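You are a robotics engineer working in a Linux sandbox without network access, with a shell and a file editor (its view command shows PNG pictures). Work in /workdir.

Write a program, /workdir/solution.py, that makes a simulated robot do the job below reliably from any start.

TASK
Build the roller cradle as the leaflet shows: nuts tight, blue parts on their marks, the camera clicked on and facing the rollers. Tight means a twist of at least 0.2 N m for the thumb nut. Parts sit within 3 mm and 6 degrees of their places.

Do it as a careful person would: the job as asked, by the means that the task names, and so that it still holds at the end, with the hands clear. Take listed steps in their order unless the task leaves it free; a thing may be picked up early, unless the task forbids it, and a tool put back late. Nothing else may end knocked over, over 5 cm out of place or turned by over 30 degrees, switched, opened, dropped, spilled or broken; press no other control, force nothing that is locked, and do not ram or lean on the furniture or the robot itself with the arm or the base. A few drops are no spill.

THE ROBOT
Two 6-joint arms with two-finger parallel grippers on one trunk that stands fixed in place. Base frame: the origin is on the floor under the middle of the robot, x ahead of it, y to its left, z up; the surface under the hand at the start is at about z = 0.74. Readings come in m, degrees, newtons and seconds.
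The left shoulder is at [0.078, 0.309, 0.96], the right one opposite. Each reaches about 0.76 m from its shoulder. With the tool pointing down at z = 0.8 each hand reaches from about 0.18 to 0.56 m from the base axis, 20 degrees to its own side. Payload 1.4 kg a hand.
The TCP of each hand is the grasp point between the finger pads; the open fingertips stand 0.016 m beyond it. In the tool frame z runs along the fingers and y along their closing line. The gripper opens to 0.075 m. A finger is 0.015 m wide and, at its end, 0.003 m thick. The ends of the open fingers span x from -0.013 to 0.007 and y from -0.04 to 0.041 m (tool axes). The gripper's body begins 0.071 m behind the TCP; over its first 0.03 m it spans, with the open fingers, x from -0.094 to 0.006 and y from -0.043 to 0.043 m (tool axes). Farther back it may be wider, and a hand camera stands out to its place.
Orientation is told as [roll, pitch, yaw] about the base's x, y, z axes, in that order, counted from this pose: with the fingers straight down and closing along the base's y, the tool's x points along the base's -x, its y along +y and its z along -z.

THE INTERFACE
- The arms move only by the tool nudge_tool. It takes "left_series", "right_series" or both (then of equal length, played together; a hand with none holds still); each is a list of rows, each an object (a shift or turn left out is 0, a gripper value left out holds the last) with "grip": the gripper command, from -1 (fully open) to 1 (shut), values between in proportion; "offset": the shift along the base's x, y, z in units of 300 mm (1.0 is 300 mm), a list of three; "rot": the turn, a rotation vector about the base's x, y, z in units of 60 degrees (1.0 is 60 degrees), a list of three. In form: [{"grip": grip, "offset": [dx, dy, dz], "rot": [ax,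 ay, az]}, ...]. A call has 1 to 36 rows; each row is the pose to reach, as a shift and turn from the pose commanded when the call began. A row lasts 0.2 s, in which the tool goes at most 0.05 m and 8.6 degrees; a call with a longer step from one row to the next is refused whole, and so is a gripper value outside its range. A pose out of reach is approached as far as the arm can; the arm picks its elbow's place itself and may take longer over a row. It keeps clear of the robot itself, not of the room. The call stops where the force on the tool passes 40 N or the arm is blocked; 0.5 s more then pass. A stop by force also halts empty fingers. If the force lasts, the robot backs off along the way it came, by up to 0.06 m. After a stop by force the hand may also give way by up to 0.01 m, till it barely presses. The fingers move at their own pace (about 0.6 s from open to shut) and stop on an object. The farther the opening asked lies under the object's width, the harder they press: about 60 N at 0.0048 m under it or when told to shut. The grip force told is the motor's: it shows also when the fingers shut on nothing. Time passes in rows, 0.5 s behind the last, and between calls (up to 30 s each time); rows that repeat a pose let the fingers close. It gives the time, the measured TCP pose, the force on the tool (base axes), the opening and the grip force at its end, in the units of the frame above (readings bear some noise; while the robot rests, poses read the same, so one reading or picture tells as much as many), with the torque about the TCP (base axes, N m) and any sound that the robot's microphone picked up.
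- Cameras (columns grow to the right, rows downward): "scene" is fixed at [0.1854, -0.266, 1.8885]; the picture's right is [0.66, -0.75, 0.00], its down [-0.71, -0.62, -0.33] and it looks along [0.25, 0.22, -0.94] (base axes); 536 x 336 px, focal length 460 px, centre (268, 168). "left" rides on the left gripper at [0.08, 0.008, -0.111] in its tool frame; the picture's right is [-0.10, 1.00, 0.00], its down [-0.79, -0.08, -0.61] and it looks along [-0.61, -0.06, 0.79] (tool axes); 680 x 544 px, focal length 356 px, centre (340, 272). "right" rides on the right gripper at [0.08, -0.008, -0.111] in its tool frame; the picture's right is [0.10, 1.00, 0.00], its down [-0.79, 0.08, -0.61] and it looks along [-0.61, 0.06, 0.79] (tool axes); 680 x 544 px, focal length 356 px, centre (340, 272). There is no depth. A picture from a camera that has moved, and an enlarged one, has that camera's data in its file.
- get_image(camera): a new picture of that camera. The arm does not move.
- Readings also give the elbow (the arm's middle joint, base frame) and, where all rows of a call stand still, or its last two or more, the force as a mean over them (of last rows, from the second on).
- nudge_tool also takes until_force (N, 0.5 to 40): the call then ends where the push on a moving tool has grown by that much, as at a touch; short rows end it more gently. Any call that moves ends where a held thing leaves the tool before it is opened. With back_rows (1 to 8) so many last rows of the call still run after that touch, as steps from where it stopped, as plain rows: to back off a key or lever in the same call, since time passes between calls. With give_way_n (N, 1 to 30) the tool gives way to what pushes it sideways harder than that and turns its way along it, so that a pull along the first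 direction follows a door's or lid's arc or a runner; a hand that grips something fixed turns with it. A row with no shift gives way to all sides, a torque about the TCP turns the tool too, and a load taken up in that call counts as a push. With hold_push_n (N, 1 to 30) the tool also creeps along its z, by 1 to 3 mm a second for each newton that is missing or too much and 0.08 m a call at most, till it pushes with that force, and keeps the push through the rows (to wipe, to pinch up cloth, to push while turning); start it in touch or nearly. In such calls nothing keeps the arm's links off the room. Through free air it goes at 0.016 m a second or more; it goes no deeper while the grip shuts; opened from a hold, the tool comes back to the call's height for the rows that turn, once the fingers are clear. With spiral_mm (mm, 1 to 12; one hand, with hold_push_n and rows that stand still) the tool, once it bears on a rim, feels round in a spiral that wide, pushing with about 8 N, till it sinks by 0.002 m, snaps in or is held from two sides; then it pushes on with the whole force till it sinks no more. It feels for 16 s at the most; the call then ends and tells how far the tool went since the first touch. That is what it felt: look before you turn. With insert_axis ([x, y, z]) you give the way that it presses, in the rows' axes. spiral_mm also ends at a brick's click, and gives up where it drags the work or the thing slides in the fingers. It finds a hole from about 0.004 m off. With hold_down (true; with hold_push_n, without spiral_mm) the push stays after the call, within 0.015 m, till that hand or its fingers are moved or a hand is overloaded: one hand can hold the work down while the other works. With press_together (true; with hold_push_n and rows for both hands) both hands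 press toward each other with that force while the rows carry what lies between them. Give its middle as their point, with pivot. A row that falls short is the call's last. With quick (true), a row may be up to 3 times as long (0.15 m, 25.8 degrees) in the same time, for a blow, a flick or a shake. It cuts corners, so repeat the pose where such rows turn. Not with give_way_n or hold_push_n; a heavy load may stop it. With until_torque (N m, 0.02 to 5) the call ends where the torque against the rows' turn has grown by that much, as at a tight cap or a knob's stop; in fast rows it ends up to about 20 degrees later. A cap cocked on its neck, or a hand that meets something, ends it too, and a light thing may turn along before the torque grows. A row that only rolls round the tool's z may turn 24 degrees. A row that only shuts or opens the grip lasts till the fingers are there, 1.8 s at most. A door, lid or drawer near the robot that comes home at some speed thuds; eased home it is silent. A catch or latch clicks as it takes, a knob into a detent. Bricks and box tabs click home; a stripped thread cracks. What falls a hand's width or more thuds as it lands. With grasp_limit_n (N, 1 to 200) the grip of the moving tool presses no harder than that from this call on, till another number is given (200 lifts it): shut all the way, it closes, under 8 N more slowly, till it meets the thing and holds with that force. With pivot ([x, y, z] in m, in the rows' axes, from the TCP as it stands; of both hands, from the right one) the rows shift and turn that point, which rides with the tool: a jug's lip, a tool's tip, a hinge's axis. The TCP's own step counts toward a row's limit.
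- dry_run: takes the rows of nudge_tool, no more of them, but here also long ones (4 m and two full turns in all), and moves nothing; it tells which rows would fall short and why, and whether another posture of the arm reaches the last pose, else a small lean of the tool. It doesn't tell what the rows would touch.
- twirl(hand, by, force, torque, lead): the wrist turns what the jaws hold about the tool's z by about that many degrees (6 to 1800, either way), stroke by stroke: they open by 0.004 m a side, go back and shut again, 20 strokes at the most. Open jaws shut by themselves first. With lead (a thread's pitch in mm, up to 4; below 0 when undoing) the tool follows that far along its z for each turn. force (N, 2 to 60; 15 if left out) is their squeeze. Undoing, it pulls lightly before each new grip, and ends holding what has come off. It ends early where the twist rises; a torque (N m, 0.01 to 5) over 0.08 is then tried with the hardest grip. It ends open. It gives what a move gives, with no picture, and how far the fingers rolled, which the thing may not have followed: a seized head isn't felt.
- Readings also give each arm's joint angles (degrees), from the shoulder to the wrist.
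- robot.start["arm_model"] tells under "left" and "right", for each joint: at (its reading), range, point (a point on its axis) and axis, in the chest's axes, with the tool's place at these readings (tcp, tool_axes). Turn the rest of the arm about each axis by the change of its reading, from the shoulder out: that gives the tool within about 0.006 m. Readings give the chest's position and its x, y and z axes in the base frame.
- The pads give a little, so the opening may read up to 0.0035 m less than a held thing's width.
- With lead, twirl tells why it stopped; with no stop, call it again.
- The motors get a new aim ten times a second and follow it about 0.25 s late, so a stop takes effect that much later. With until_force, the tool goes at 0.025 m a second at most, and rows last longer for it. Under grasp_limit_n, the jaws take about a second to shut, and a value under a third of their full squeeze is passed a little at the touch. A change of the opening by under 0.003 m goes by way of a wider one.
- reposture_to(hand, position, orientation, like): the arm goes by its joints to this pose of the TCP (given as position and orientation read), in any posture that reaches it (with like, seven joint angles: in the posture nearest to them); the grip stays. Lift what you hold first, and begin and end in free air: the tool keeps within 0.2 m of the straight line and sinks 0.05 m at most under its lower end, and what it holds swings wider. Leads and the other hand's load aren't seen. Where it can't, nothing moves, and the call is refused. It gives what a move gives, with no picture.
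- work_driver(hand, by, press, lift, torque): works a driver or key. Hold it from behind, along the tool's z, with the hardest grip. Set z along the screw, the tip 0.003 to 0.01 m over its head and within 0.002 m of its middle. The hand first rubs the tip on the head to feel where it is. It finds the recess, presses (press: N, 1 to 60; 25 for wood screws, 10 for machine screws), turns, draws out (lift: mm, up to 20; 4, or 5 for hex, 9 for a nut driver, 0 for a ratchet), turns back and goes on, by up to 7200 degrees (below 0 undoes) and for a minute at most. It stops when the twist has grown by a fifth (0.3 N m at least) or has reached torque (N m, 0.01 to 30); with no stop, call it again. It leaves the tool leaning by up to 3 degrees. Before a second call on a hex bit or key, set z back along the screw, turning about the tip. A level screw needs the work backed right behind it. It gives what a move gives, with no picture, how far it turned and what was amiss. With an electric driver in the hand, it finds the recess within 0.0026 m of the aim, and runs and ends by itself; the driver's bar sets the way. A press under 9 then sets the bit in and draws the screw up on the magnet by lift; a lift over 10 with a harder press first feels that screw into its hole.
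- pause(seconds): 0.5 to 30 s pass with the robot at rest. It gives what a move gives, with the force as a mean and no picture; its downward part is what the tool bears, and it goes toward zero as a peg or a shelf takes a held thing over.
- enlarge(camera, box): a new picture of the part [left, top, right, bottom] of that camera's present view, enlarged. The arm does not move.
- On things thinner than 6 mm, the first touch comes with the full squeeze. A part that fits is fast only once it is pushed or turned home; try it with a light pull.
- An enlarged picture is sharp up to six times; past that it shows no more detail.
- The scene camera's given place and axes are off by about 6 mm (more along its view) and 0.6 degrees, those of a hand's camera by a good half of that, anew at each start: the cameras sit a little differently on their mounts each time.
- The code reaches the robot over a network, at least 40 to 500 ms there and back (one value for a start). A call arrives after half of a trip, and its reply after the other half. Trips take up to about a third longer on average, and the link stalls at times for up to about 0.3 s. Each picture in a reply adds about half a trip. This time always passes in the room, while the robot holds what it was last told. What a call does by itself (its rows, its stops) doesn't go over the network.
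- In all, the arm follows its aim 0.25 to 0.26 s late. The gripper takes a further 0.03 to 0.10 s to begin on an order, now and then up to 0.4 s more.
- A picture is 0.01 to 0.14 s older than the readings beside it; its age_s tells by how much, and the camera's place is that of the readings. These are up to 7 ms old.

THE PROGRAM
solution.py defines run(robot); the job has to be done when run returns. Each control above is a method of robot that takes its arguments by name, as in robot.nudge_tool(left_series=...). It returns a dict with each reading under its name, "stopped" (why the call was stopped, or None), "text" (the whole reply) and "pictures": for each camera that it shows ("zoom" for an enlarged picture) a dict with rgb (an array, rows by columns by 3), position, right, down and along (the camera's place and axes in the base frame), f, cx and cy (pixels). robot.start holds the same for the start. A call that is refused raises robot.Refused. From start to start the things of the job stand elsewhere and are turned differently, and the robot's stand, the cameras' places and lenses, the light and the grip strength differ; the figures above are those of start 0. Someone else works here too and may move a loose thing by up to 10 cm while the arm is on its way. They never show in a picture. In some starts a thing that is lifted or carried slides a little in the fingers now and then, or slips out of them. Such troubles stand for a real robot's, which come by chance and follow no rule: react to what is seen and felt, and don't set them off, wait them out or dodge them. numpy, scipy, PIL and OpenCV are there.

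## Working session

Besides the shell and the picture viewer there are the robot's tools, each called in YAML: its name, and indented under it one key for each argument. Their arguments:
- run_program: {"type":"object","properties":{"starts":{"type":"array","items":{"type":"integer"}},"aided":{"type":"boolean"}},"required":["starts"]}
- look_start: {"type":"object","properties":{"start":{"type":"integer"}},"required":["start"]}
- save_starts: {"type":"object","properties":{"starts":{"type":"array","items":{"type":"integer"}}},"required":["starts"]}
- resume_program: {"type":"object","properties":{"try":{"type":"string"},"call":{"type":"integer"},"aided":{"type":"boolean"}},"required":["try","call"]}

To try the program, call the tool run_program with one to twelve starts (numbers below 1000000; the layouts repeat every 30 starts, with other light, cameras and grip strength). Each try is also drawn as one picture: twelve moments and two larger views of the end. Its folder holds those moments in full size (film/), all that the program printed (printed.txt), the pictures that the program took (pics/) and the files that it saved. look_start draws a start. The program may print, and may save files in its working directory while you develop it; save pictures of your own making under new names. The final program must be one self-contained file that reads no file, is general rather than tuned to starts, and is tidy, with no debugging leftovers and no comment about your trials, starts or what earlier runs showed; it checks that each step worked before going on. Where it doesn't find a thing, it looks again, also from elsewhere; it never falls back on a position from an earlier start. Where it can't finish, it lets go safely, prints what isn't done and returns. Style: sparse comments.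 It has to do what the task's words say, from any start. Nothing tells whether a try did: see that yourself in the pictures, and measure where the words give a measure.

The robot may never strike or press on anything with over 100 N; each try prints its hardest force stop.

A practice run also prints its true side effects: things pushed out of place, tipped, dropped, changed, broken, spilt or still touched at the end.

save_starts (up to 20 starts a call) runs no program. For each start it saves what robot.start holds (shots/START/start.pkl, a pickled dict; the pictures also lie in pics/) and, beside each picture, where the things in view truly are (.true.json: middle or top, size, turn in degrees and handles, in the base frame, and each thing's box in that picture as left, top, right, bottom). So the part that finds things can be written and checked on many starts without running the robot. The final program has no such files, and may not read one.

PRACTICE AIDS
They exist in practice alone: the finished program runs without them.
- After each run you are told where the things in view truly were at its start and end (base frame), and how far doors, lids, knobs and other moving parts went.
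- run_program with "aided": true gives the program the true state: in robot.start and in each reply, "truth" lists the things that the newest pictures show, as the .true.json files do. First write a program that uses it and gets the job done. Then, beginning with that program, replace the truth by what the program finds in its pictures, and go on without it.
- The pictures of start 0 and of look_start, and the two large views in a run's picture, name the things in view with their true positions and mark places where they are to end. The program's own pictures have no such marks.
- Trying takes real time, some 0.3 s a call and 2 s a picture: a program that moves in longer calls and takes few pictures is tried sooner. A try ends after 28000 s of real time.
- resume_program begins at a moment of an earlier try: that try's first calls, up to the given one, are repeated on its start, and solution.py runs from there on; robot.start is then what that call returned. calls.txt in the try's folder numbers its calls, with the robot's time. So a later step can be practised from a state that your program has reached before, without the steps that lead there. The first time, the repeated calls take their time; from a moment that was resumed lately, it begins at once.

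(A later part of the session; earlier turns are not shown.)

```bash
cd /workdir; cat src/l_eyes.py; cat src/j_arm.py
```

```text
# ---------------------------------------------------------------- looking

class Eyes:
    """Keeps the world and the arms' calibration in step with the pictures."""

    def __init__(self, robot):
        self.robot, self.world = robot, World()
        self.arms = [Arm(robot, 'left'), Arm(robot, 'right')]
        self.plate, self.surveyed, self.recent, self.lost = None, False, [], None

    def travel(self, arm, q, opening=None):
        for other in self.arms:
            if other is not arm and q is not arm.home:
                self.park(other)
        if arm.parked:
            arm.anchor()
        way = plan_way(arm, Relief(self.world.bodies(arm.held)), q, opening)
        arm.glide(np.vstack([arm.eased(a, b) for a, b in zip(way, way[1:])]), opening)

    def park(self, arm):
        if not arm.parked:
            self.travel(arm, arm.home)

    def scene_view(self):
        """The scene camera's picture, pieced together from enlargements."""
        view = View(self.robot.get_image(camera='scene')['pictures']['scene'])
        size = np.array(view.rgb.shape[1::-1])
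        k = int(np.clip(math.ceil(1000 * norm(view.T[:3, 3] - (0.5, 0, TABLE_Z)) / view.f), 2, 4))
        table = view.project(GRID[16:310:7, 30:-50:9]).reshape(-1, 2)
        tiles, counts = np.unique(table * k // size, axis=0, return_counts=True)
        view.rgb = cv2.resize(view.rgb, None, fx=k, fy=k, interpolation=cv2.INTER_CUBIC)
        for tile in tiles[(counts > 8) & (tiles >= 0).all(1) & (tiles < k).all(1)].astype(int):
            left, top, right, bottom = box = np.concatenate([tile * size, (tile + 1) * size])
            sharp = np.asarray(self.robot.enlarge(camera='scene', box=(box / k).tolist())['pictures']['zoom']['rgb'])
            coarse = view.rgb[top:bottom, left:right]
            coarse[:] = np.minimum(cv2.resize(sharp, size) * coarse.mean((0, 1)) / sharp.mean((0, 1)), 255)
        view.f, view.c = view.f * k, (view.c + 0.5) * k - 0.5
        return view

    def robot_bodies(self, looking=None):
        bodies = [body for arm in self.arms if arm is not looking for body in arm.bodies()]
        if looking:
            bodies += finger_bodies(looking.tool, looking.gap) + [(PALM, looking.tool), (DECK, looking.cal.base)]
        return bodies

    def blockers(self, arm, *but):
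        if arm.held:
            arm.held.T = arm.carried
        others = [t.body for t in self.world.things if t not in but and t.kind not in (PLATE, BOARD)]
        return self.robot_bodies(arm) + others

    def see_fingers(self, arm, view):
        cal, tool = arm.cal, arm.tool
        H = np.eye(cal.x.size)[6 * cal.CAMERA:6 * cal.CAMERA + 6]
        B = -lever(-view.T[:3, 3]) @ np.kron(np.eye(2), tool[:3, :3]) @ cal.doubt(H)
        freedoms = [(B, (0, 1)), (freedom(tool[:3, 3], 0.5, 0.3), (0, 1))]
        fit = Fit(view, finger_bodies(tool, arm.gap), freedoms, [(PALM, tool)])
        if fit.search().refine().support.min() > 0.4:
            cal.learn(H, fit.x[:6], fit.cov[:6, :6])
            view.T = arm.tool @ cal.mount

    def see(self, arm, view, things, least=0.5):
        """Fits the things and the camera's pose together; gives the first one's score, or None if it is hidden."""
        first, blockers = things[0], self.blockers(arm, *things)
        bodies = [(t.shape, self.world.settled(t)) for t in things]
        if colour_match(view, *bodies[0], blockers)[1] < (0.08 if first is self.plate else 0.2):
            return None
        freedoms = [(loose_freedom(*bodies[k], t.doubt, t.level), [k]) for k, t in enumerate(things) if t.doubt]
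        freedoms += [(slide(self.plate.T[:3, 0] * 2.5), [k])
                     for k, t in enumerate(things) if t.built and t.kind in RIDERS]
        H = arm.cal.sensitivity(*arm.state)
        freedoms.append((-lever(-arm.tool[:3, 3]) @ arm.cal.doubt(H), range(len(things))))
        fit = best_fit(view, bodies, freedoms, blockers)
        score = fit.support[0] * ramp(colour_match(view, first.shape, fit.poses()[0], blockers)[0], 0.2, 0.55)
        if score > least:
            arm.cal.learn(H, fit.x[-6:], fit.cov[-6:, -6:])
            before, view.T = view.T, arm.tool @ arm.cal.mount
            for thing, T, support in zip(things, fit.poses(), fit.support):
                if thing.doubt and support > least:
                    thing.T = view.T @ inv(before) @ T
        return score

    def see_hold(self, arm, view):
        """Finds how the held thing sits in the fingers."""
        tool, thing, blockers = arm.tool, arm.held, self.blockers(arm, arm.held)
        if not arm.holding:
            raise Trouble(f'the {thing.kind.name} has slipped')
        fits, sinking = [], unit(tool[:3, 1] * tool[2, 1] - EZ) * MM
        for k, drop in ((1, 0), (3, 0), (3, 8), (3, 16), (3, 24), (3, 32)):
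            B = freedom(apply(tool, PAD), np.array([1.5 * k, 0.6, 1.5 * k]), np.array([1.2, 3.5 * k, 1.2]), tool)
            fits.append(best_fit(view, [(thing.shape, shifted(arm.carried, sinking * drop))], [(B, [0])], blockers))
            if fits[-1].support[0] > 0.7 + 0.1 * (k > 1):
                break
        fit = fits[np.argmax([f.support[0] - 0.02 * n for n, f in enumerate(fits)])]
        if fit.support[0] < 0.4:
            raise Trouble(f'the {thing.kind.name} is not seen in the fingers')
        arm.hold = inv(tool) @ thing.kind.nearest_twin(fit.poses()[0], arm.carried)

    def look(self, arm, point=None, zoom=1):
        view = arm.picture(point, zoom)
        built = [t for t in self.world.things if t.built and t is not arm.held and view.shows(t.centre)
                 and (t.kind not in RIDERS or norm(t.centre - view.T[:3, 3]) < 0.25)]
        self.see(arm, view, [self.plate] + built)
        for thing in built:
            if thing.kind.colour == BLUE:
                self.see(arm, view, [thing], 0.7)
        if arm.held:
            self.see_hold(arm, view)
        return view

    def review(self, arm, view, things):
        """Corrects these things by the picture, and forgets those that are not there."""
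        for thing in things:
            near = norm(thing.centre - view.T[:3, 3]) < 0.42
            if near and colour_match(view, *thing.body, self.blockers(arm, thing))[1] > 0.5:
                score = self.see(arm, view, [thing], 0.6) or 0
                if score > 0.6:
                    thing.doubt = min(thing.doubt, 3)
                elif score < 0.4 and thing.kind in PARTS:
                    self.world.things.remove(thing)
                    self.lost = thing.centre

    def scan(self, arm, view):
        """Goes over all that a hand's picture shows."""
        world = self.world
        self.review(arm, view, [t for t in world.things if not t.built and t.kind not in (PLATE, LEAFLET)])
        finder = Finder(world, view, self.robot_bodies(arm), self.recent)
        self.recent = self.recent[-2:] + [(view, finder.robot)]
        finder.find([BOARD], 0.08, 0.012, 0.55, 2)
        finder.find_parts(0.62)
        finder.find_on_plate()
        world.unchecked *= 1 - sample(finder.unexplained, view.project(GRID)) * view.shows(GRID, 50) * (
            np.linalg.norm(GRID - view.T[:3, 3], axis=-1) < 0.42)

    def look_at(self, point, distance, roll=0):
        """Brings the nearer hand's camera over the point; gives that arm, or None."""
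        for arm in sorted(self.arms, key=lambda a: norm(point - ARM_BASE[a.side]) + 0.1 * norm(point - a.tool[:3, 3])):
            q = plan_view(arm, Relief(self.world.bodies()), point, distance, roll)
            if q is not None:
                self.travel(arm, q, OPEN)
                return arm

    def scan_at(self, point, distance=0.28):
        arm = self.look_at(point, distance)
        if arm:
            self.scan(arm, self.look(arm))
        self.world.unchecked[np.linalg.norm((GRID - point) * FLAT, axis=-1) < 0.06] = 0

    def hunt(self, point):
        """Looks at a place from several sides, as long as parts lack."""
        for aside in ((0, 0, 0), (0, 0.1, 0), (0, -0.1, 0), (-0.08, 0, 0)):
            self.scan_at(point + aside, 0.26)
            rough = any(t.doubt > 3 for t in self.world.things if norm(t.centre - point) < 0.05)
            if not rough and not self.world.lacking(PARTS):
                break

    def calibrate(self, arm):
        for x, distance, roll in ((60, 0.3, 0), (0, 0.26, 70), (110, 0.24, -70), (60, 0.22, 20)):
            point = apply(self.plate.T, -EX * arm.sign * x * MM)
            q = plan_view(arm, Relief(self.world.bodies()), point, distance, roll * arm.sign)
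            if q is not None:
                self.travel(arm, q, 0.05)
                view = arm.picture()
                self.see_fingers(arm, view)
                seen = (self.see(arm, view, [self.plate]) or 0) > 0.5
                if seen and self.lettering(view, 1) > 3 * self.lettering(view, -1) + 0.01:
                    self.plate.T = self.plate.T @ PLATE.twins[1]
                if roll == 20:
                    self.scan(arm, view)

    def lettering(self, view, side):
        """How much print runs along that side of the plate; the names of its marks belong on the -y side."""
        band = np.array(list(itertools.product(range(-160, 160), side * np.arange(49, 59), [0])))
        band = apply(self.plate.T, band * MM)
        ink = cv2.morphologyEx(view.tones[..., 2], cv2.MORPH_TOPHAT, np.ones((5, 5)))
        return (sample(ink, view.project(band)) * view.shows(band)).mean()

    def find_plate(self, view):
        world = self.world
        Finder(world, view, self.robot_bodies()).find_furniture()
        Finder(world, view, []).find_furniture()
        for arm in self.arms:
            if world.lacking([PLATE, LEAFLET]):
                self.travel(arm, LOOKOUT * (-arm.sign, 1, 1, 1, 1, 1), OPEN)
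                Finder(world, arm.picture(), self.robot_bodies(arm)).find_furniture()
                self.park(arm)
        if world.lacking([PLATE]):
            raise Trouble('the plate is not found')
        self.plate = world.all(PLATE)[0]
        T = PLATE.nearest_twin(self.plate.T, standing(0, 0, 0, -math.pi / 2))
        self.plate.T, self.plate.doubt = standing(*T[:2, 3], PLATE_TOP, heading(T[:, 0])), 0

    def overview(self):
        for arm in self.arms:
            self.park(arm)
        world, view = self.world, self.scene_view()
        if self.plate is None:
            self.find_plate(view)
        for thing in [t for t in world.loose if bare_at(view, t)]:
            world.things.remove(thing)
        finder = Finder(world, view, self.robot_bodies())
        finder.find_parts(Finder.GOOD)
        finder.find_parts()
        strange = Finder(world, view, []).unexplained * (1 - view.colours[..., WOOD])
        world.unchecked = cv2.erode(np.where(view.shows(GRID), sample(strange, view.project(GRID)), 1), None)

    def search(self, kinds):
        """Looks closely at what is only roughly known and, while one of these kinds lacks, at what is not yet seen."""
        world, tried = self.world, []
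        likely = (REACH < 0.77) & (GRID[..., 0] > 0.19) & (np.abs(GRID[..., 1]) < 0.62)
        for _ in range(24):
            hand = max(self.arms, key=lambda a: norm(a.q - a.home)).tool[:3, 3]
            rough = [t for t in world.things if t.doubt > 3 and t.kind is not LEAFLET and t not in tried]
            low = Relief(world.bodies()).under(GRID, 4) < PLATE_TOP + MM
            unseen = world.unchecked * likely * (0.3 + world.table) * low
            unseen = cv2.GaussianBlur(unseen, (0, 0), 12)
            if rough:
                tried.append(min(rough, key=lambda t: norm(t.centre - hand)))
                self.scan_at(np.mean([t.centre for t in rough if norm(t.centre - tried[-1].centre) < 0.17], axis=0))
                if tried[-1].doubt > 3 and tried[-1].kind in PARTS:
                    world.things = [t for t in world.things if t is not tried[-1]]
                    self.hunt(tried[-1].centre)
            elif world.lacking(kinds) and unseen.max() > 0.02:
                self.scan_at(GRID[np.unravel_index(unseen.argmax(), unseen.shape)])
            else:
                return

    def survey(self):
        self.overview()
        for arm in self.arms:
            self.calibrate(arm)
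        self.surveyed = True
        self.search(PARTS)


# ---------------------------------------------------------------- moving a soft arm

STIFFNESS = np.array([80, 80, 80, 10, 10, 10])
FRICTION = np.array([0.2, 0.65, 0.6, 0.33, 0.4, 0.45]) * DEG
PACE = np.array([2.5, 3, 5, 5.5, 5.5, 22]) * DEG
LOOKOUT = np.array([35, -15, 95, 80, 0, 0]) * DEG
JOINT_SETS = np.array(list(itertools.product((0, 1), repeat=6))[1:])


class Trouble(Exception):
    """A step did not go as planned."""


def orientation_of(T):
    R = T[:3, :3] @ DOWN
    return [math.degrees(a) for a in (math.atan2(R[2, 1], R[2, 2]), -math.asin(R[2, 0]), math.atan2(R[1, 0], R[0, 0]))]


def row_length(A, B):
    return (np.linalg.norm(difference(A, B).reshape(2, 3), axis=1) / (0.047, 8.1 * DEG)).max()


class Arm:
    def __init__(self, robot, side):
        self.robot, self.side, self.sign = robot, side, 1 if side == 'left' else -1
        self.home = np.array([75 * self.sign, -8, 100, 80, 0, 30 * self.sign]) * DEG
        self.q = self.read(robot.start)
        self.aim, self.play_side, self.opening = self.q, np.zeros(6), OPEN
        self.first_view = View(robot.start['pictures'][side])
        self.cal = Calibration(side, inv(forward(side, self.q)[0]) @ self.first_view.T)
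        self.kicks = np.array([FRICTION, FRICTION]) * 1.1
        self.held, self.hold, self.width, self.clicked = None, None, 0, False
        self.anchor()

    def read(self, reply):
        """Takes in the readings and gives the joint angles that agree best with them."""
        side, s = self.side, self.sign
        self.gap, self.torque = reply[side + '_finger_gap'], reply[side + '_ft_torque']
        a, (roll, pitch, yaw) = reply[side + '_joint angles'], np.array(reply[side + '_orientation']) * DEG
        q = np.array([-s * a[0], a[1], a[3], a[4], s * (a[5] - 90), -s * a[6]]) * DEG
        T = pose(reply[side + '_position'], rot(EZ * yaw) @ rot(EY * pitch) @ rot(EX * roll) @ DOWN)
        J = jacobian(side, q) / UNITS[:, None]
        error = difference(T, forward(side, q)[0]) / UNITS
        return q + np.linalg.solve(J.T @ J + np.eye(6) * 2 / DEG ** 2, J.T @ error)

    def note(self, reply):
        q = self.read(reply)
        self.play_side = np.clip(self.play_side + (q - self.q) / (0.2 * DEG), -1, 1)
        self.cal.forget(1 - 0.97 * math.exp(-norm(q - self.q) / (40 * DEG)))
        self.q, self.clicked = q, self.clicked or 'snap' in reply['text'] or 'click' in reply['text']

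    def anchor(self):
        """Makes the commanded pose the present one, so that it is known again."""
        T = forward(self.side, self.q)[0]
        self.aim = self.q
        try:
            self.note(self.robot.reposture_to(hand=self.side, position=T[:3, 3].tolist(),
                                              orientation=orientation_of(T)))
        except self.robot.Refused:
            pass

    @property
    def state(self):
        return self.q, self.play_side, self.aim - self.q

    @property
    def tool(self):
        return self.cal.tool(*self.state)

    @property
    def parked(self):
        return np.abs(self.q - self.home).max() < 3 * DEG

    @property
    def carried(self):
        return self.tool @ self.hold

    @property
    def holding(self):
        return self.gap > max(self.width - 6 * MM, 2 * MM)

    @property
    def grasps(self):
        return inv(self.hold)[None], np.array([self.width]), np.zeros(1)

    def bodies(self):
        return arm_bodies(self.side, self.q + self.cal.x[Calibration.ZERO], self.gap)

    def send(self, aims, opening=None, **options):
        """Commands the joint angles row by row; gives the reason if the robot stopped short."""
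        self.opening = self.opening if opening is None else float(np.clip(opening, 0, OPEN))
        path, todo = [(self.aim, forward(self.side, self.aim)[0])], [np.clip(q, *LIMITS.T) for q in aims][::-1]
        while todo:
            T = forward(self.side, todo[-1])[0]
            excess = row_length(T, path[-1][1]) / (3 if options.get('quick') else 1)
            if excess > 1:
                todo.append(path[-1][0] + (todo[-1] - path[-1][0]) / math.ceil(excess * 1.05))
            else:
                path.append((todo.pop(), T))
        for k in range(1, len(path), 36):
            steps = [difference(T, path[k - 1][1]) for _, T in path[k:k + 36]]
            rows = [{'offset': (d[:3] / 0.3).tolist(), 'rot': (d[3:] / (60 * DEG)).tolist(),
                     'grip': 1 - 2 * self.opening / OPEN} for d in steps]
            reply = self.robot.nudge_tool(**{self.side + '_series': rows}, **options)
            self.note(reply)
            self.aim = path[k + len(rows) - 1][0]
            stopped = reply['stopped'] or 'out of reach' * ('out of reach' in reply['text'])
            if stopped:
                self.anchor()
                return stopped

    def move(self, aims, opening=None):
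        stopped = self.send(aims, opening)
        if stopped:
            raise Trouble(stopped)

    def grip(self, opening):
        self.send([self.aim], opening)

    def pushing(self, q, force, point=PAD):
        """The aim at which the arm, standing at q, presses with this force through a point of the tool's frame."""
        J = lever(forward(self.side, q)[0][:3, :3] @ point) @ jacobian(self.side, q)
        return q + force @ J[:3] / STIFFNESS

    def twist(self, point):
        """The motors' clockwise torque about an upright axis through the point; joints with friction count less."""
        J = lever(point - self.tool[:3, 3]) @ jacobian(self.side, self.q)
        A = np.vstack([J.T / (STIFFNESS * FRICTION)[:, None], np.eye(6)[3:5] / 0.15])
        return -np.linalg.lstsq(A, np.append((self.aim - self.q) / FRICTION, (0, 0)), rcond=None)[0][5]

    def resting(self, q):
        return self.pushing(q, EZ * self.held.kind.weight, apply(self.hold, self.held.shape.centre)) if self.held else q

    def led(self, path):
        """Aims that lead the joints along the path against their friction."""
        steps = np.diff([self.q] + list(path), axis=0)
        return [self.resting(q) + FRICTION * np.clip(d * len(path) / (0.4 * DEG), -1, 1) for q, d in zip(path, steps)]

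    def eased(self, a, b):
        """Rows from one set of joint angles to another that begin and end slowly."""
        poses = [forward(self.side, q)[0] for q in np.linspace(a, b, 7)]
        rows = np.arange(int(6.3 * max(row_length(*pair) for pair in zip(poses, poses[1:]))) + 3) + 0.5
        speeds = np.minimum(np.minimum(rows, rows[::-1]), 2)
        return a + np.outer(np.cumsum(speeds) / speeds.sum(), b - a)

    def glide(self, path, opening=None):
        aims = self.led(path)
        self.move(aims + [aims[-1], self.resting(path[-1])], opening)

    def joints(self, T):
        if self.cal.room(T)[1] < 0:
            raise Trouble('a place is out of reach')
        return self.cal.joints(T)

    def line(self, T, step):
        start = self.tool
        way = difference(T, start)
        n = int(np.abs(way / UNITS * (1, 1, 1, 2, 2, 2)).max() / step) + 1
        return [self.joints(moved(start, way * (k + 1) / n)) for k in range(n)]

    def above(self, T, height):
        """Joint angles with the tool that far over T; the shoulder lifts it where a straight lift is out of reach."""
        straight = next((h for h in np.linspace(height, 0, 9) if self.cal.room(shifted(T, EZ * h))[0][2] > 28 * DEG
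                         and self.cal.room(shifted(T, EZ * h))[1] > 2 * DEG), 0)
        q = self.cal.joints(shifted(T, EZ * straight))
        q[1] -= (height - straight) / norm((T[:3, 3] - ARM_BASE[self.side])[:2])
        return q

    def rise(self, height, step=12):
        T, n = self.tool, int(height / (step * MM)) + 1
        self.glide([self.above(T, height * (k + 1) / n) for k in range(n)])

    def miss(self, T, point, allowed):
        """The error at a point of the tool's frame and how the joints change it, in units of what is allowed."""
        tool = self.tool
        scale = lever(tool[:3, :3] @ point) / (np.array(allowed) * UNITS)[:, None]
        return scale @ difference(T, tool), scale @ jacobian(self.side, self.q)

    def settle(self, T, allowed=(0.8, 0.8, 1, 1, 1, 1), point=PAD, tries=8):
        """Taps single joints over their friction till the tool is within so many mm and degrees of T."""
        for k in range(tries):
            miss, J = self.miss(T, point, allowed)
            if np.abs(miss).max() < 1 + 0.1 * k:
                return True
            if k == 4 and np.abs(miss).max() > 2.5:
                self.anchor()
            Js = J * JOINT_SETS[:, None]
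            normal = Js.transpose(0, 2, 1) @ Js + np.eye(6) / (3 * DEG) ** 2
            steps = np.linalg.solve(normal, (miss @ Js)[..., None])[..., 0]
            step = steps[np.argmin(((steps @ J.T - miss) ** 2).sum(1) + ((Js * 0.025 * DEG) ** 2).sum((1, 2)))]
            if np.abs(step).max() > 0.9 * DEG:
                self.glide([self.q + step])
                continue
            before, which = self.q, ((step > 0).astype(int), range(6))
            rest = self.resting(before + step)
            self.move([rest + np.sign(step) * self.kicks[which] + 0.5 * step, rest])
            self.kicks[which] += 0.7 * np.clip(np.sign(step) * (before + step - self.q), -0.15 * DEG, 0.2 * DEG)
            self.kicks = np.clip(self.kicks, 0.4 * FRICTION, 2.2 * FRICTION)
        return np.abs(self.miss(T, point, allowed)[0]).max() < 2

    def picture(self, point=None, zoom=1):
        if zoom > 1:
            view = copy.copy(self.first_view)
            view.T = self.tool @ self.cal.mount
            size = np.array(view.rgb.shape[1::-1])
            corner = np.clip(view.project(point) - size / zoom / 2, 0, size - size / zoom).astype(int)
            box = corner.tolist() + (corner + size / zoom).astype(int).tolist()
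            view = View(self.robot.enlarge(camera=self.side, box=box)['pictures']['zoom'])
        else:
            view = View(self.robot.get_image(camera=self.side)['pictures'][self.side])
        view.T = self.tool @ self.cal.mount
        return view
```

```bash
cd /workdir; ls runs/034_start219/o | awk -F_ '$1>=156 && $1<=199' | tr '\n' ' '; ls runs/034_start219/pics | tail -40 | tr '\n' ' '; cat m.py
```

```text
0156_bracket.jpg 0158_bracket.jpg 0158_plate.jpg 0163_nut.jpg 0163_plate.jpg 0163_rail.jpg 0167_board.jpg 0167_nut.jpg 0167_plate.jpg 0167_rail.jpg 0171_nut.jpg 0171_plate.jpg 0171_rail.jpg 0173_nut.jpg 0173_plate.jpg 0173_post.jpg 0191_board.jpg 0191_nut.jpg 0191_plate.jpg 0191_saddle.jpg 0195_nut.jpg 0195_plate.jpg 0195_rail.jpg 0197_nut.jpg 0197_plate.jpg 0197_rail.jpg 0199_nut.jpg 0199_plate.jpg 0199_rail.jpg 216_zoom.json 216_zoom.png 217_zoom.json 217_zoom.png 218_zoom.json 218_zoom.png 219_zoom.json 219_zoom.png 220_zoom.json 220_zoom.png 221_zoom.json 221_zoom.png 224_left.json 224_left.png 229_right.json 229_right.png 232_right.json 232_right.png 234_right.json 234_right.png 237_right.json 237_right.png 239_right.json 239_right.png 244_left.json 244_left.png 247_left.json 247_left.png 249_left.json 249_left.png 252_left.json 252_left.png 254_left.json 254_left.png 256_left.json 256_left.png 259_left.json 259_left.png 261_left.json 261_left.png import sys, cv2, numpy as np
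# usage: m.py out cols scale files...
out, cols, sc = sys.argv[1], int(sys.argv[2]), float(sys.argv[3])
ims=[cv2.imread(f) for f in sys.argv[4:]]
ims=[cv2.resize(i,None,fx=sc,fy=sc,interpolation=cv2.INTER_CUBIC if sc>1 else cv2.INTER_AREA) for i in ims]
h=max(i.shape[0] for i in ims); w=max(i.shape[1] for i in ims)
rows=(len(ims)+cols-1)//cols
M=np.zeros((rows*h,cols*w,3),np.uint8)
for k,i in enumerate(ims):
    M[k//cols*h:k//cols*h+i.shape[0],k%cols*w:k%cols*w+i.shape[1]]=i
    cv2.putText(M,sys.argv[4+k].split('/')[-1][:-4],(k%cols*w+3,k//cols*h+12),0,0.45,(0,255,255),1)
cv2.imwrite(out,M)
```

```bash
cd /workdir; ls runs/034_start219/pics | grep png | awk -F_ '$1>=150 && $1<=225' | tr '\n' ' '; cat src/h_find.py
```

```text
152_zoom.png 155_right.png 157_zoom.png 162_zoom.png 173_zoom.png 175_right.png 178_zoom.png 185_zoom.png 187_right.png 193_right.png 198_left.png 203_right.png 205_right.png 208_scene.png 209_zoom.png 210_zoom.png 211_zoom.png 212_zoom.png 213_zoom.png 214_zoom.png 215_zoom.png 216_zoom.png 217_zoom.png 218_zoom.png 219_zoom.png 220_zoom.png 221_zoom.png 224_left.png 

# ---------------------------------------------------------------- finding things

CELL = 2.5 * MM
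GRID = np.stack(np.meshgrid(np.arange(0.1, 1.0, CELL), np.arange(-0.8, 0.8, CELL), TABLE_Z, indexing='ij'), -1)[:, :, 0]
FLAT = np.array([1, 1, 0])
REACH = np.min([np.linalg.norm((GRID - base) * FLAT, axis=-1) for base in ARM_BASE.values()], axis=0)


def cell_of(points):
    index = np.round((np.asarray(points)[..., :2] - GRID[0, 0, :2]) / CELL)
    index = np.clip(index, 0, np.array(GRID.shape[:2]) - 1).astype(int)
    return index[..., 0], index[..., 1]


def loose_freedom(shape, T, doubt, level=True):
    turn = min(doubt * MM / shape.radius / DEG, 12)
    rise, tilt = (0.7, 0.4) if level else (min(doubt, 5), min(turn, 6))
    return freedom(apply(T, shape.centre), np.array([doubt, doubt, rise]), np.array([tilt, tilt, turn]))


def colour_match(view, shape, T, blockers, strict=False):
    """How well the picture has the thing's materials, and how much of the thing is in sight."""
    points, colours = shape.skin_in_sight(T, view.T[:3, 3])
    points = apply(T, points)
    seen = view.shows(points)
    for other, place in blockers:
        seen[seen] = ~other.hides(place, view.T[:3, 3], points[seen])
    if seen.sum() < 5:
        return 0.0, 0.0
    pixels = view.project(points[seen])
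    found = likeness(sample(view.colours[..., :3], pixels), sample(view.colours[..., 3:], pixels))
    match = found[np.arange(seen.sum()), colours[seen]]
    main = colours[seen] == shape.solids[0].colour
    return float(min(match.mean(), match[main].mean() if strict and main.mean() > 0.25 else 1)), float(seen.mean())


def bare_at(view, thing):
    points = apply(thing.T, thing.shape.skin[0])
    return (sample(view.colours[..., WOOD], view.project(points)) * view.shows(points)).mean() > 0.8


def likeness(*layers):
    """Bare metal mirrors the table and the plate; blue looks black in the shade."""
    colours = np.concatenate(layers, -1)
    colours[..., BLUE] += 0.35 * colours[..., BLACK]
    mirrored = 0.75 * (1 - colours[..., BLUE] - colours[..., RED]) - 0.3 * colours[..., BLACK]
    colours[..., METAL] = np.maximum(colours[..., METAL], mirrored)
    return colours


class World:
    """What is known of the table and the things on it."""

    def __init__(self):
        self.things, self.refuted = [], []
        self.bare = np.zeros(GRID.shape[:2], np.uint8)
        self.table = np.ones(GRID.shape[:2], np.uint8)
        self.unchecked = np.ones(GRID.shape[:2], np.float32)

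    def all(self, kind):
        return [t for t in self.things if t.kind is kind]

    @property
    def loose(self):
        return [t for t in self.things if t.kind in PARTS and not t.built]

    def lacking(self, kinds):
        return [k for k in kinds if len(self.all(k)) < k.count]

    def bodies(self, *but):
        return [t.body for t in self.things if t not in but]

    def refute(self, thing):
        self.things.remove(thing)
        self.refuted.append(thing)

    def floor(self, point):
        under = np.array([point[0], point[1], TABLE_Z + 6 * MM])
        raised = any(t.shape.solids[0].distance(apply(inv(t.T), under)) < 0 for t in self.all(PLATE) + self.all(BOARD))
        return PLATE_TOP if raised else TABLE_Z

    def settled(self, thing):
        """The thing's pose, put flat on its floor if it lies loose and level."""
        kind, centre = thing.kind, thing.centre
        if thing.built or not thing.level or kind is PLATE:
            return thing.T
        floor = self.floor(centre) if kind in PARTS else TABLE_Z
        if kind is ROLLER and any(RACK.shape.outer.distance(apply(inv(t.T), centre)) < 0.004 for t in self.all(RACK)):
            floor += SLOTS[0][2, 3] - ROLLER.rests[0][2, 3]
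        twins = thing.T @ kind.twins
        rest = max(kind.rests, key=lambda r: (twins[:, 2, :3] @ r[2, :3]).max())
        twin = twins[np.argmax(twins[:, 2, :3] @ rest[2, :3])]
        return kind.nearest_twin(standing(*centre[:2], floor, heading((twin @ inv(rest))[:, 0])) @ rest, thing.T)

    def bears(self, shape, T):
        """Whether the shape's middle lies amid the places where it touches something."""
        points = apply(T, np.vstack([shape.corners, shape.skin[0]]))
        gaps = np.min([points[:, 2] - TABLE_Z] + [s.distance(apply(inv(P), points)) for s, P in self.bodies()], axis=0)
        touching = points[gaps < 6 * MM] - apply(T, shape.centre)
        amid = (touching @ circle((0, 0, 0), 2, 1).T).max(0, initial=-1).min() > -6 * MM
        return amid and points[:, 2].min() > TABLE_Z - 6 * MM

    def has_room(self, shape, T):
        skin, centre = apply(T, shape.skin[0]), apply(T, shape.centre)
        return self.table[cell_of(centre)] and not any(
            (t.shape.distance(apply(inv(t.T), skin)) < -2 * MM).mean() > 0.1
            or t.shape is shape and norm(t.centre - centre) < 0.012
            for t in self.things)

    def note_table(self, view):
        wood = (sample(view.colours[..., WOOD], view.project(GRID)) > 0.5) & view.shows(GRID)
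        self.bare |= cv2.morphologyEx(wood.astype(np.uint8), cv2.MORPH_OPEN, np.ones((3, 3)))
        labels = cv2.connectedComponents(cv2.morphologyEx(self.bare, cv2.MORPH_OPEN, np.ones((15, 15))))[1]
        middle = (np.abs(GRID[..., :2] - (0.55, 0)) < (0.2, 0.45)).all(-1)
        wide = np.isin(labels, labels[middle & (labels > 0)])
        if wide.any():
            outline = cv2.convexHull(cv2.findNonZero(wide.astype(np.uint8)))
            self.table = cv2.fillConvexPoly(np.zeros_like(self.bare), outline, 1)


def paint(image, view, shape, T, margin, value):
    for solid in shape.solids:
        corners = apply(T, solid.corners + margin * np.sign(solid.corners - solid.centre))
        if ((corners - view.T[:3, 3]) @ view.T[:3, 2]).min() > 0.005:
            cv2.fillConvexPoly(image, cv2.convexHull(view.project(corners).astype(np.int32)), value)


class Finder:
    """Searches one picture for things that the world still lacks; witnesses: other (picture, robot's bodies)."""
    SIZE, SLIDE = 120, 22
    GOOD, FAIR = 0.72, 0.55

    def __init__(self, world, view, robot, witnesses=()):
        self.world, self.view, self.robot, self.witnesses = world, view, robot, witnesses
        self.unexplained = np.ones(view.rgb.shape[:2], np.float32)
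        world.note_table(view)
        for plate in world.all(PLATE):
            paint(self.unexplained, view, *plate.body, 2 * MM, 0.5)
        for body in robot + world.bodies(*world.all(BOARD), *world.all(PLATE)):
            self.explain(*body)

    def explain(self, shape, T):
        paint(self.unexplained, self.view, shape, T, 2 * MM, 0)

    def fresh(self, colour):
        """The pixels of this material that nothing known accounts for; the plate accounts for black alone."""
        return self.view.colours[..., colour] * (self.unexplained > (0.7 if colour == BLACK else 0.2))

    def blobs(self, colour, size, height):
        """How much each place of the table stands out as an unexplained patch of this material."""
        grid = GRID + EZ * height
        patch = sample(self.fresh(colour), self.view.project(grid)) * self.view.shows(grid)
        inner, outer = (cv2.blur(patch, (int(k * size / CELL) | 1,) * 2) for k in (1, 5))
        behind = cell_of(self.view.at_height(self.view.project(grid), TABLE_Z))
        return cv2.blur(inner - outer, (5, 5)) * self.world.table * (self.world.table[behind] if colour == METAL else 1)

    def guesses(self, kind, rests, seed, yaws=None):
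        """The likeliest poses near the seed, by sliding each look of the thing over the picture."""
        reach = max(kind.shape.radius, 0.035) * 2.1
        view = self.view.cut(seed, reach, self.SIZE)
        maps = np.concatenate([1 / (1 + (edge_maps(view.tones) / 1.5) ** 2), likeness(view.colours).transpose(2, 0, 1)])
        maps = np.pad(maps, [(0, 0)] + [(self.SLIDE, self.SLIDE)] * 2)
        windows = np.lib.stride_tricks.sliding_window_view(maps, (2 * self.SLIDE + 1,) * 2, (1, 2))
        pixel, floor, found = view.project(seed), self.world.floor(seed), []

        def vote(layers, uv):
            u, v = np.clip(np.round(uv), 0, self.SIZE - 1).astype(int).T
            return windows[layers, v, u].mean(0)

        for rest in rests:
            height = floor + apply(rest, kind.shape.centre)[2]
            place = view.at_height(pixel, height)
            all_round = np.arange(0, 360 / kind.repeats(rest) - 1, 10 if reach < 0.15 else 6) * DEG
            for yaw in all_round if yaws is None else yaws:
                T = standing(*place[:2], floor, yaw) @ rest
                points, tangents, skin, colours = kind.look((view.T[:3, 3] - place) @ T[:3, :3])
                uv = view.project(apply(T, points))
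                along = view.project(apply(T, points + tangents * MM)) - uv
                layers = np.round(np.arctan2(along[:, 0], -along[:, 1]) / math.pi * 8).astype(int) % 8
                score = vote(layers, uv) * vote(8 + colours, view.project(apply(T, skin)))
                v, u = np.unravel_index(score.argmax(), score.shape)
                middle = view.at_height(pixel + (u - self.SLIDE, v - self.SLIDE), height)
                found.append((float(score[v, u]), shifted(T, middle - place), rest, yaw))
        return sorted(found, key=lambda f: -f[0])

    def judge(self, kind, T, level):
        world, shape, eye = self.world, kind.shape, self.view.T[:3, 3]
        middle, low = apply(T, shape.centre), apply(T, shape.corners)[:, 2].min() - 0.004 * (not level)
        if kind in PARTS:
            height = middle[2] - low + world.floor(middle)
            T = shifted(T, self.view.at_height(self.view.project(middle), height) - middle)
        others = [t.body for t in world.things if t.kind not in (PLATE, BOARD)]
        views = [(self.view, self.robot)] + [
            (view, robot) for view, robot in self.witnesses if shape.radius < 0.07 and norm(view.T[:3, 3] - eye) > 0.05
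            and norm(view.T[:3, 3] - middle) < 0.42 and colour_match(view, shape, T, robot + others)[1] > 0.55]
        B = loose_freedom(shape, T, 0.05 * shape.radius / MM)
        if not level:
            B = np.hstack([B, freedom(apply(T, shape.centre), 0, 10), slide(unit(middle - eye) * 6)])
        scores = {}
        for view, robot in views * min(len(views), 2):
            fit = Fit(view, [(shape, T)], [(B, [0])], robot + others)
            rough = view not in scores and (scores or shape.radius > 0.07 or not level)
            T = (fit.search(4, 300) if rough else fit).refine((5, 3, 2, 2)).poses()[0]
            T = self.slid(T) if kind is RAIL else T
            match, share = colour_match(view, shape, T, robot + others, True)
            scores[view] = fit.support[0] * ramp(match, 0.3, 0.72) * (share > 0.5)
            depth = slide(unit(middle - view.T[:3, 3]) * 4 * (not level))
            B = np.hstack([B @ np.linalg.cholesky(fit.cov), loose_freedom(shape, T, 1.2, level), depth])
        if (not world.has_room(shape, T) or kind in PARTS and REACH[cell_of(apply(T, shape.centre))] > 0.85
                or not level and (len(views) < 2 or not world.bears(shape, T))):
            return Thing(kind, T, 0)
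        thing = Thing(kind, T, np.mean(list(scores.values())) - min(1.5 * self.leftover(kind, T), 0.2))
        thing.level = level or (np.abs(difference(world.settled(thing), T)) < 5 * UNITS).all()
        if len(views) > 1:
            thing.doubt = 3.0
        else:
            thing.score -= 0.15 * sum(t.kind is kind and norm(t.centre - thing.centre) < 0.012 for t in world.refuted)
        return thing

    def slid(self, T):
        """The rail's pose, moved along its length to where most of it is."""
        steps = np.arange(-350, 351)
        line = apply(T, RAIL.shape.centre + np.outer(steps, EX) * MM) + EZ * 10 * MM
        metal = sample(self.fresh(METAL), self.view.project(line))
        sums = np.convolve(np.where(self.view.shows(line), metal, 0.5), np.ones(311), 'same')
        return T @ pose(EX * steps[sums.argmax()] * MM)

    def leftover(self, kind, T):
        """The share of the thing's surroundings that has its colour and belongs to nothing else."""
        ring = np.zeros(self.unexplained.shape, np.uint8)
        paint(ring, self.view, kind.shape, T, 7 * MM, 1)
        paint(ring, self.view, kind.shape, T, 2 * MM, 0)
        return float(self.fresh(kind.colour)[ring > 0].sum() / (ring.sum() + 1))

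    def best_near(self, kinds, seed, posture):
        """posture: 0 upright, 1 toppled, 2 leaning on something."""
        found = [(f, k) for k in kinds for f in self.guesses(k, (k.rests[:1], k.rests[1:], k.props)[posture], seed)]
        found.sort(key=lambda f: -f[0][0])
        tried, things = [], []
        for (score, T, rest, yaw), kind in found:
            if len(tried) == 4 + 2 * posture or score < max(0.25, 0.75 * found[0][0][0]):
                break
            if not any(rest is r and abs(wrap(yaw - y)) < 25 * DEG for r, y in tried):
                tried.append((rest, yaw))
                T = self.guesses(kind, [rest], apply(T, kind.shape.centre), yaw + np.arange(-3, 4) * 3 * DEG)[0][1]
                things.append(self.judge(kind, T, posture < 2))
        return things

    def take(self, kinds, seed, least, postures=3):
        things = []
        for posture in range(min(postures, 3 if self.witnesses else 2)):
            if max((t.score for t in things), default=0) < 0.75:
                for thing in self.best_near(kinds, seed, posture):
                    thing.score -= (posture > 0) * (0.05 if thing.kind is NUT or self.witnesses else 0.15)
                    things.append(thing)
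        best = max(things, key=lambda t: t.score, default=None)
        if best and best.score > least:
            self.world.things.append(best)
            if best.kind is not BOARD:
                self.explain(*best.body)
            return best

    def find(self, kinds, size, height=0.025, least=FAIR, patience=5):
        spent = np.ones(GRID.shape[:2], np.float32)
        while patience and self.world.lacking(kinds):
            blobs = self.blobs(kinds[0].colour, size, height) * spent
            i, j = np.unravel_index(blobs.argmax(), blobs.shape)
            if blobs[i, j] < 0.15:
                break
            if not self.take(self.world.lacking(kinds), GRID[i, j] + EZ * height, least):
                cv2.circle(spent, (int(j), int(i)), int(max(size, 0.025) / CELL), 0, -1)
                patience -= 1

    def find_leaflet(self):
        """By the line on which it stands, since its top is often out of the picture."""
        view, world, found = self.view, self.world, []
        paper = (1 - 2 * view.colours[..., WOOD] - 0.4 * view.colours[..., BLACK]) * self.unexplained
        paper = sample(paper, view.project(GRID)) * view.shows(GRID) * world.table
        for yaw in np.arange(-80, 81, 2) * DEG:
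            x, y = np.tensordot(rot(EZ * -yaw)[:2, :2], np.mgrid[-100:101, -100:101] * CELL / MM, 1)
            sheet, before = ((np.abs(x - middle) < 15) & (np.abs(y) < 212) for middle in (15, -15))
            score = cv2.filter2D(paper, -1, (sheet / sheet.sum() - before / before.sum()) / 2)
            found.append((score.max(), standing(*GRID[np.unravel_index(score.argmax(), score.shape)], yaw)))
        score, T = max(found, key=lambda f: f[0])
        if score > 0.65:
            world.things.append(Thing(LEAFLET, T))
            self.explain(LEAFLET.shape, T)

    def find_furniture(self):
        self.find([PLATE], 0.11, 0.012)
        if self.world.lacking([LEAFLET]):
            self.find_leaflet()
        self.find([BOARD], 0.08, 0.012, 0.4, 2)

    def find_parts(self, least=FAIR):
        world = self.world
        if world.lacking([RACK]):
            self.find([FULL_RACK], 0.05, least=0.45, patience=3)
            for full in world.all(FULL_RACK):
                world.things.remove(full)
                world.things += [Thing(RACK, full.T)] + [Thing(ROLLER, full.T @ slot) for slot in SLOTS]
        else:
            self.find([ROLLER], 0.015, 0.015, least)
        self.find([SADDLE, STOP, POST], 0.025, 0.04, least, 8)
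        self.find([RAIL], 0.02, 0.02, least, 8)
        self.find([CAMERA, NUT], 0.022, 0.03, least, 6)
        self.find([BRACKET], 0.025, 0.02, least, 8)

    def find_on_plate(self):
        """Black parts don't stand out there, so it is searched all over; a nut's stem mirrors the black."""
        world = self.world
        for plate in world.all(PLATE):
            for x, y in itertools.product(range(-140, 141, 40), (-40, 0, 40)):
                seed = apply(plate.T, np.array([x, y, 26]) * MM)
                if self.view.shows(seed) and not self.take(world.lacking([NUT, CAMERA]), seed, 0.65):
                    self.take(world.lacking([NUT]), seed, 0.52, postures=1)
```

```bash
cd /workdir; P=runs/034_start219/pics; python3 m.py v/a.png 3 0.75 $P/185_zoom.png $P/187_right.png $P/193_right.png $P/198_left.png $P/203_right.png $P/205_right.png
```

```text
(no output)
```

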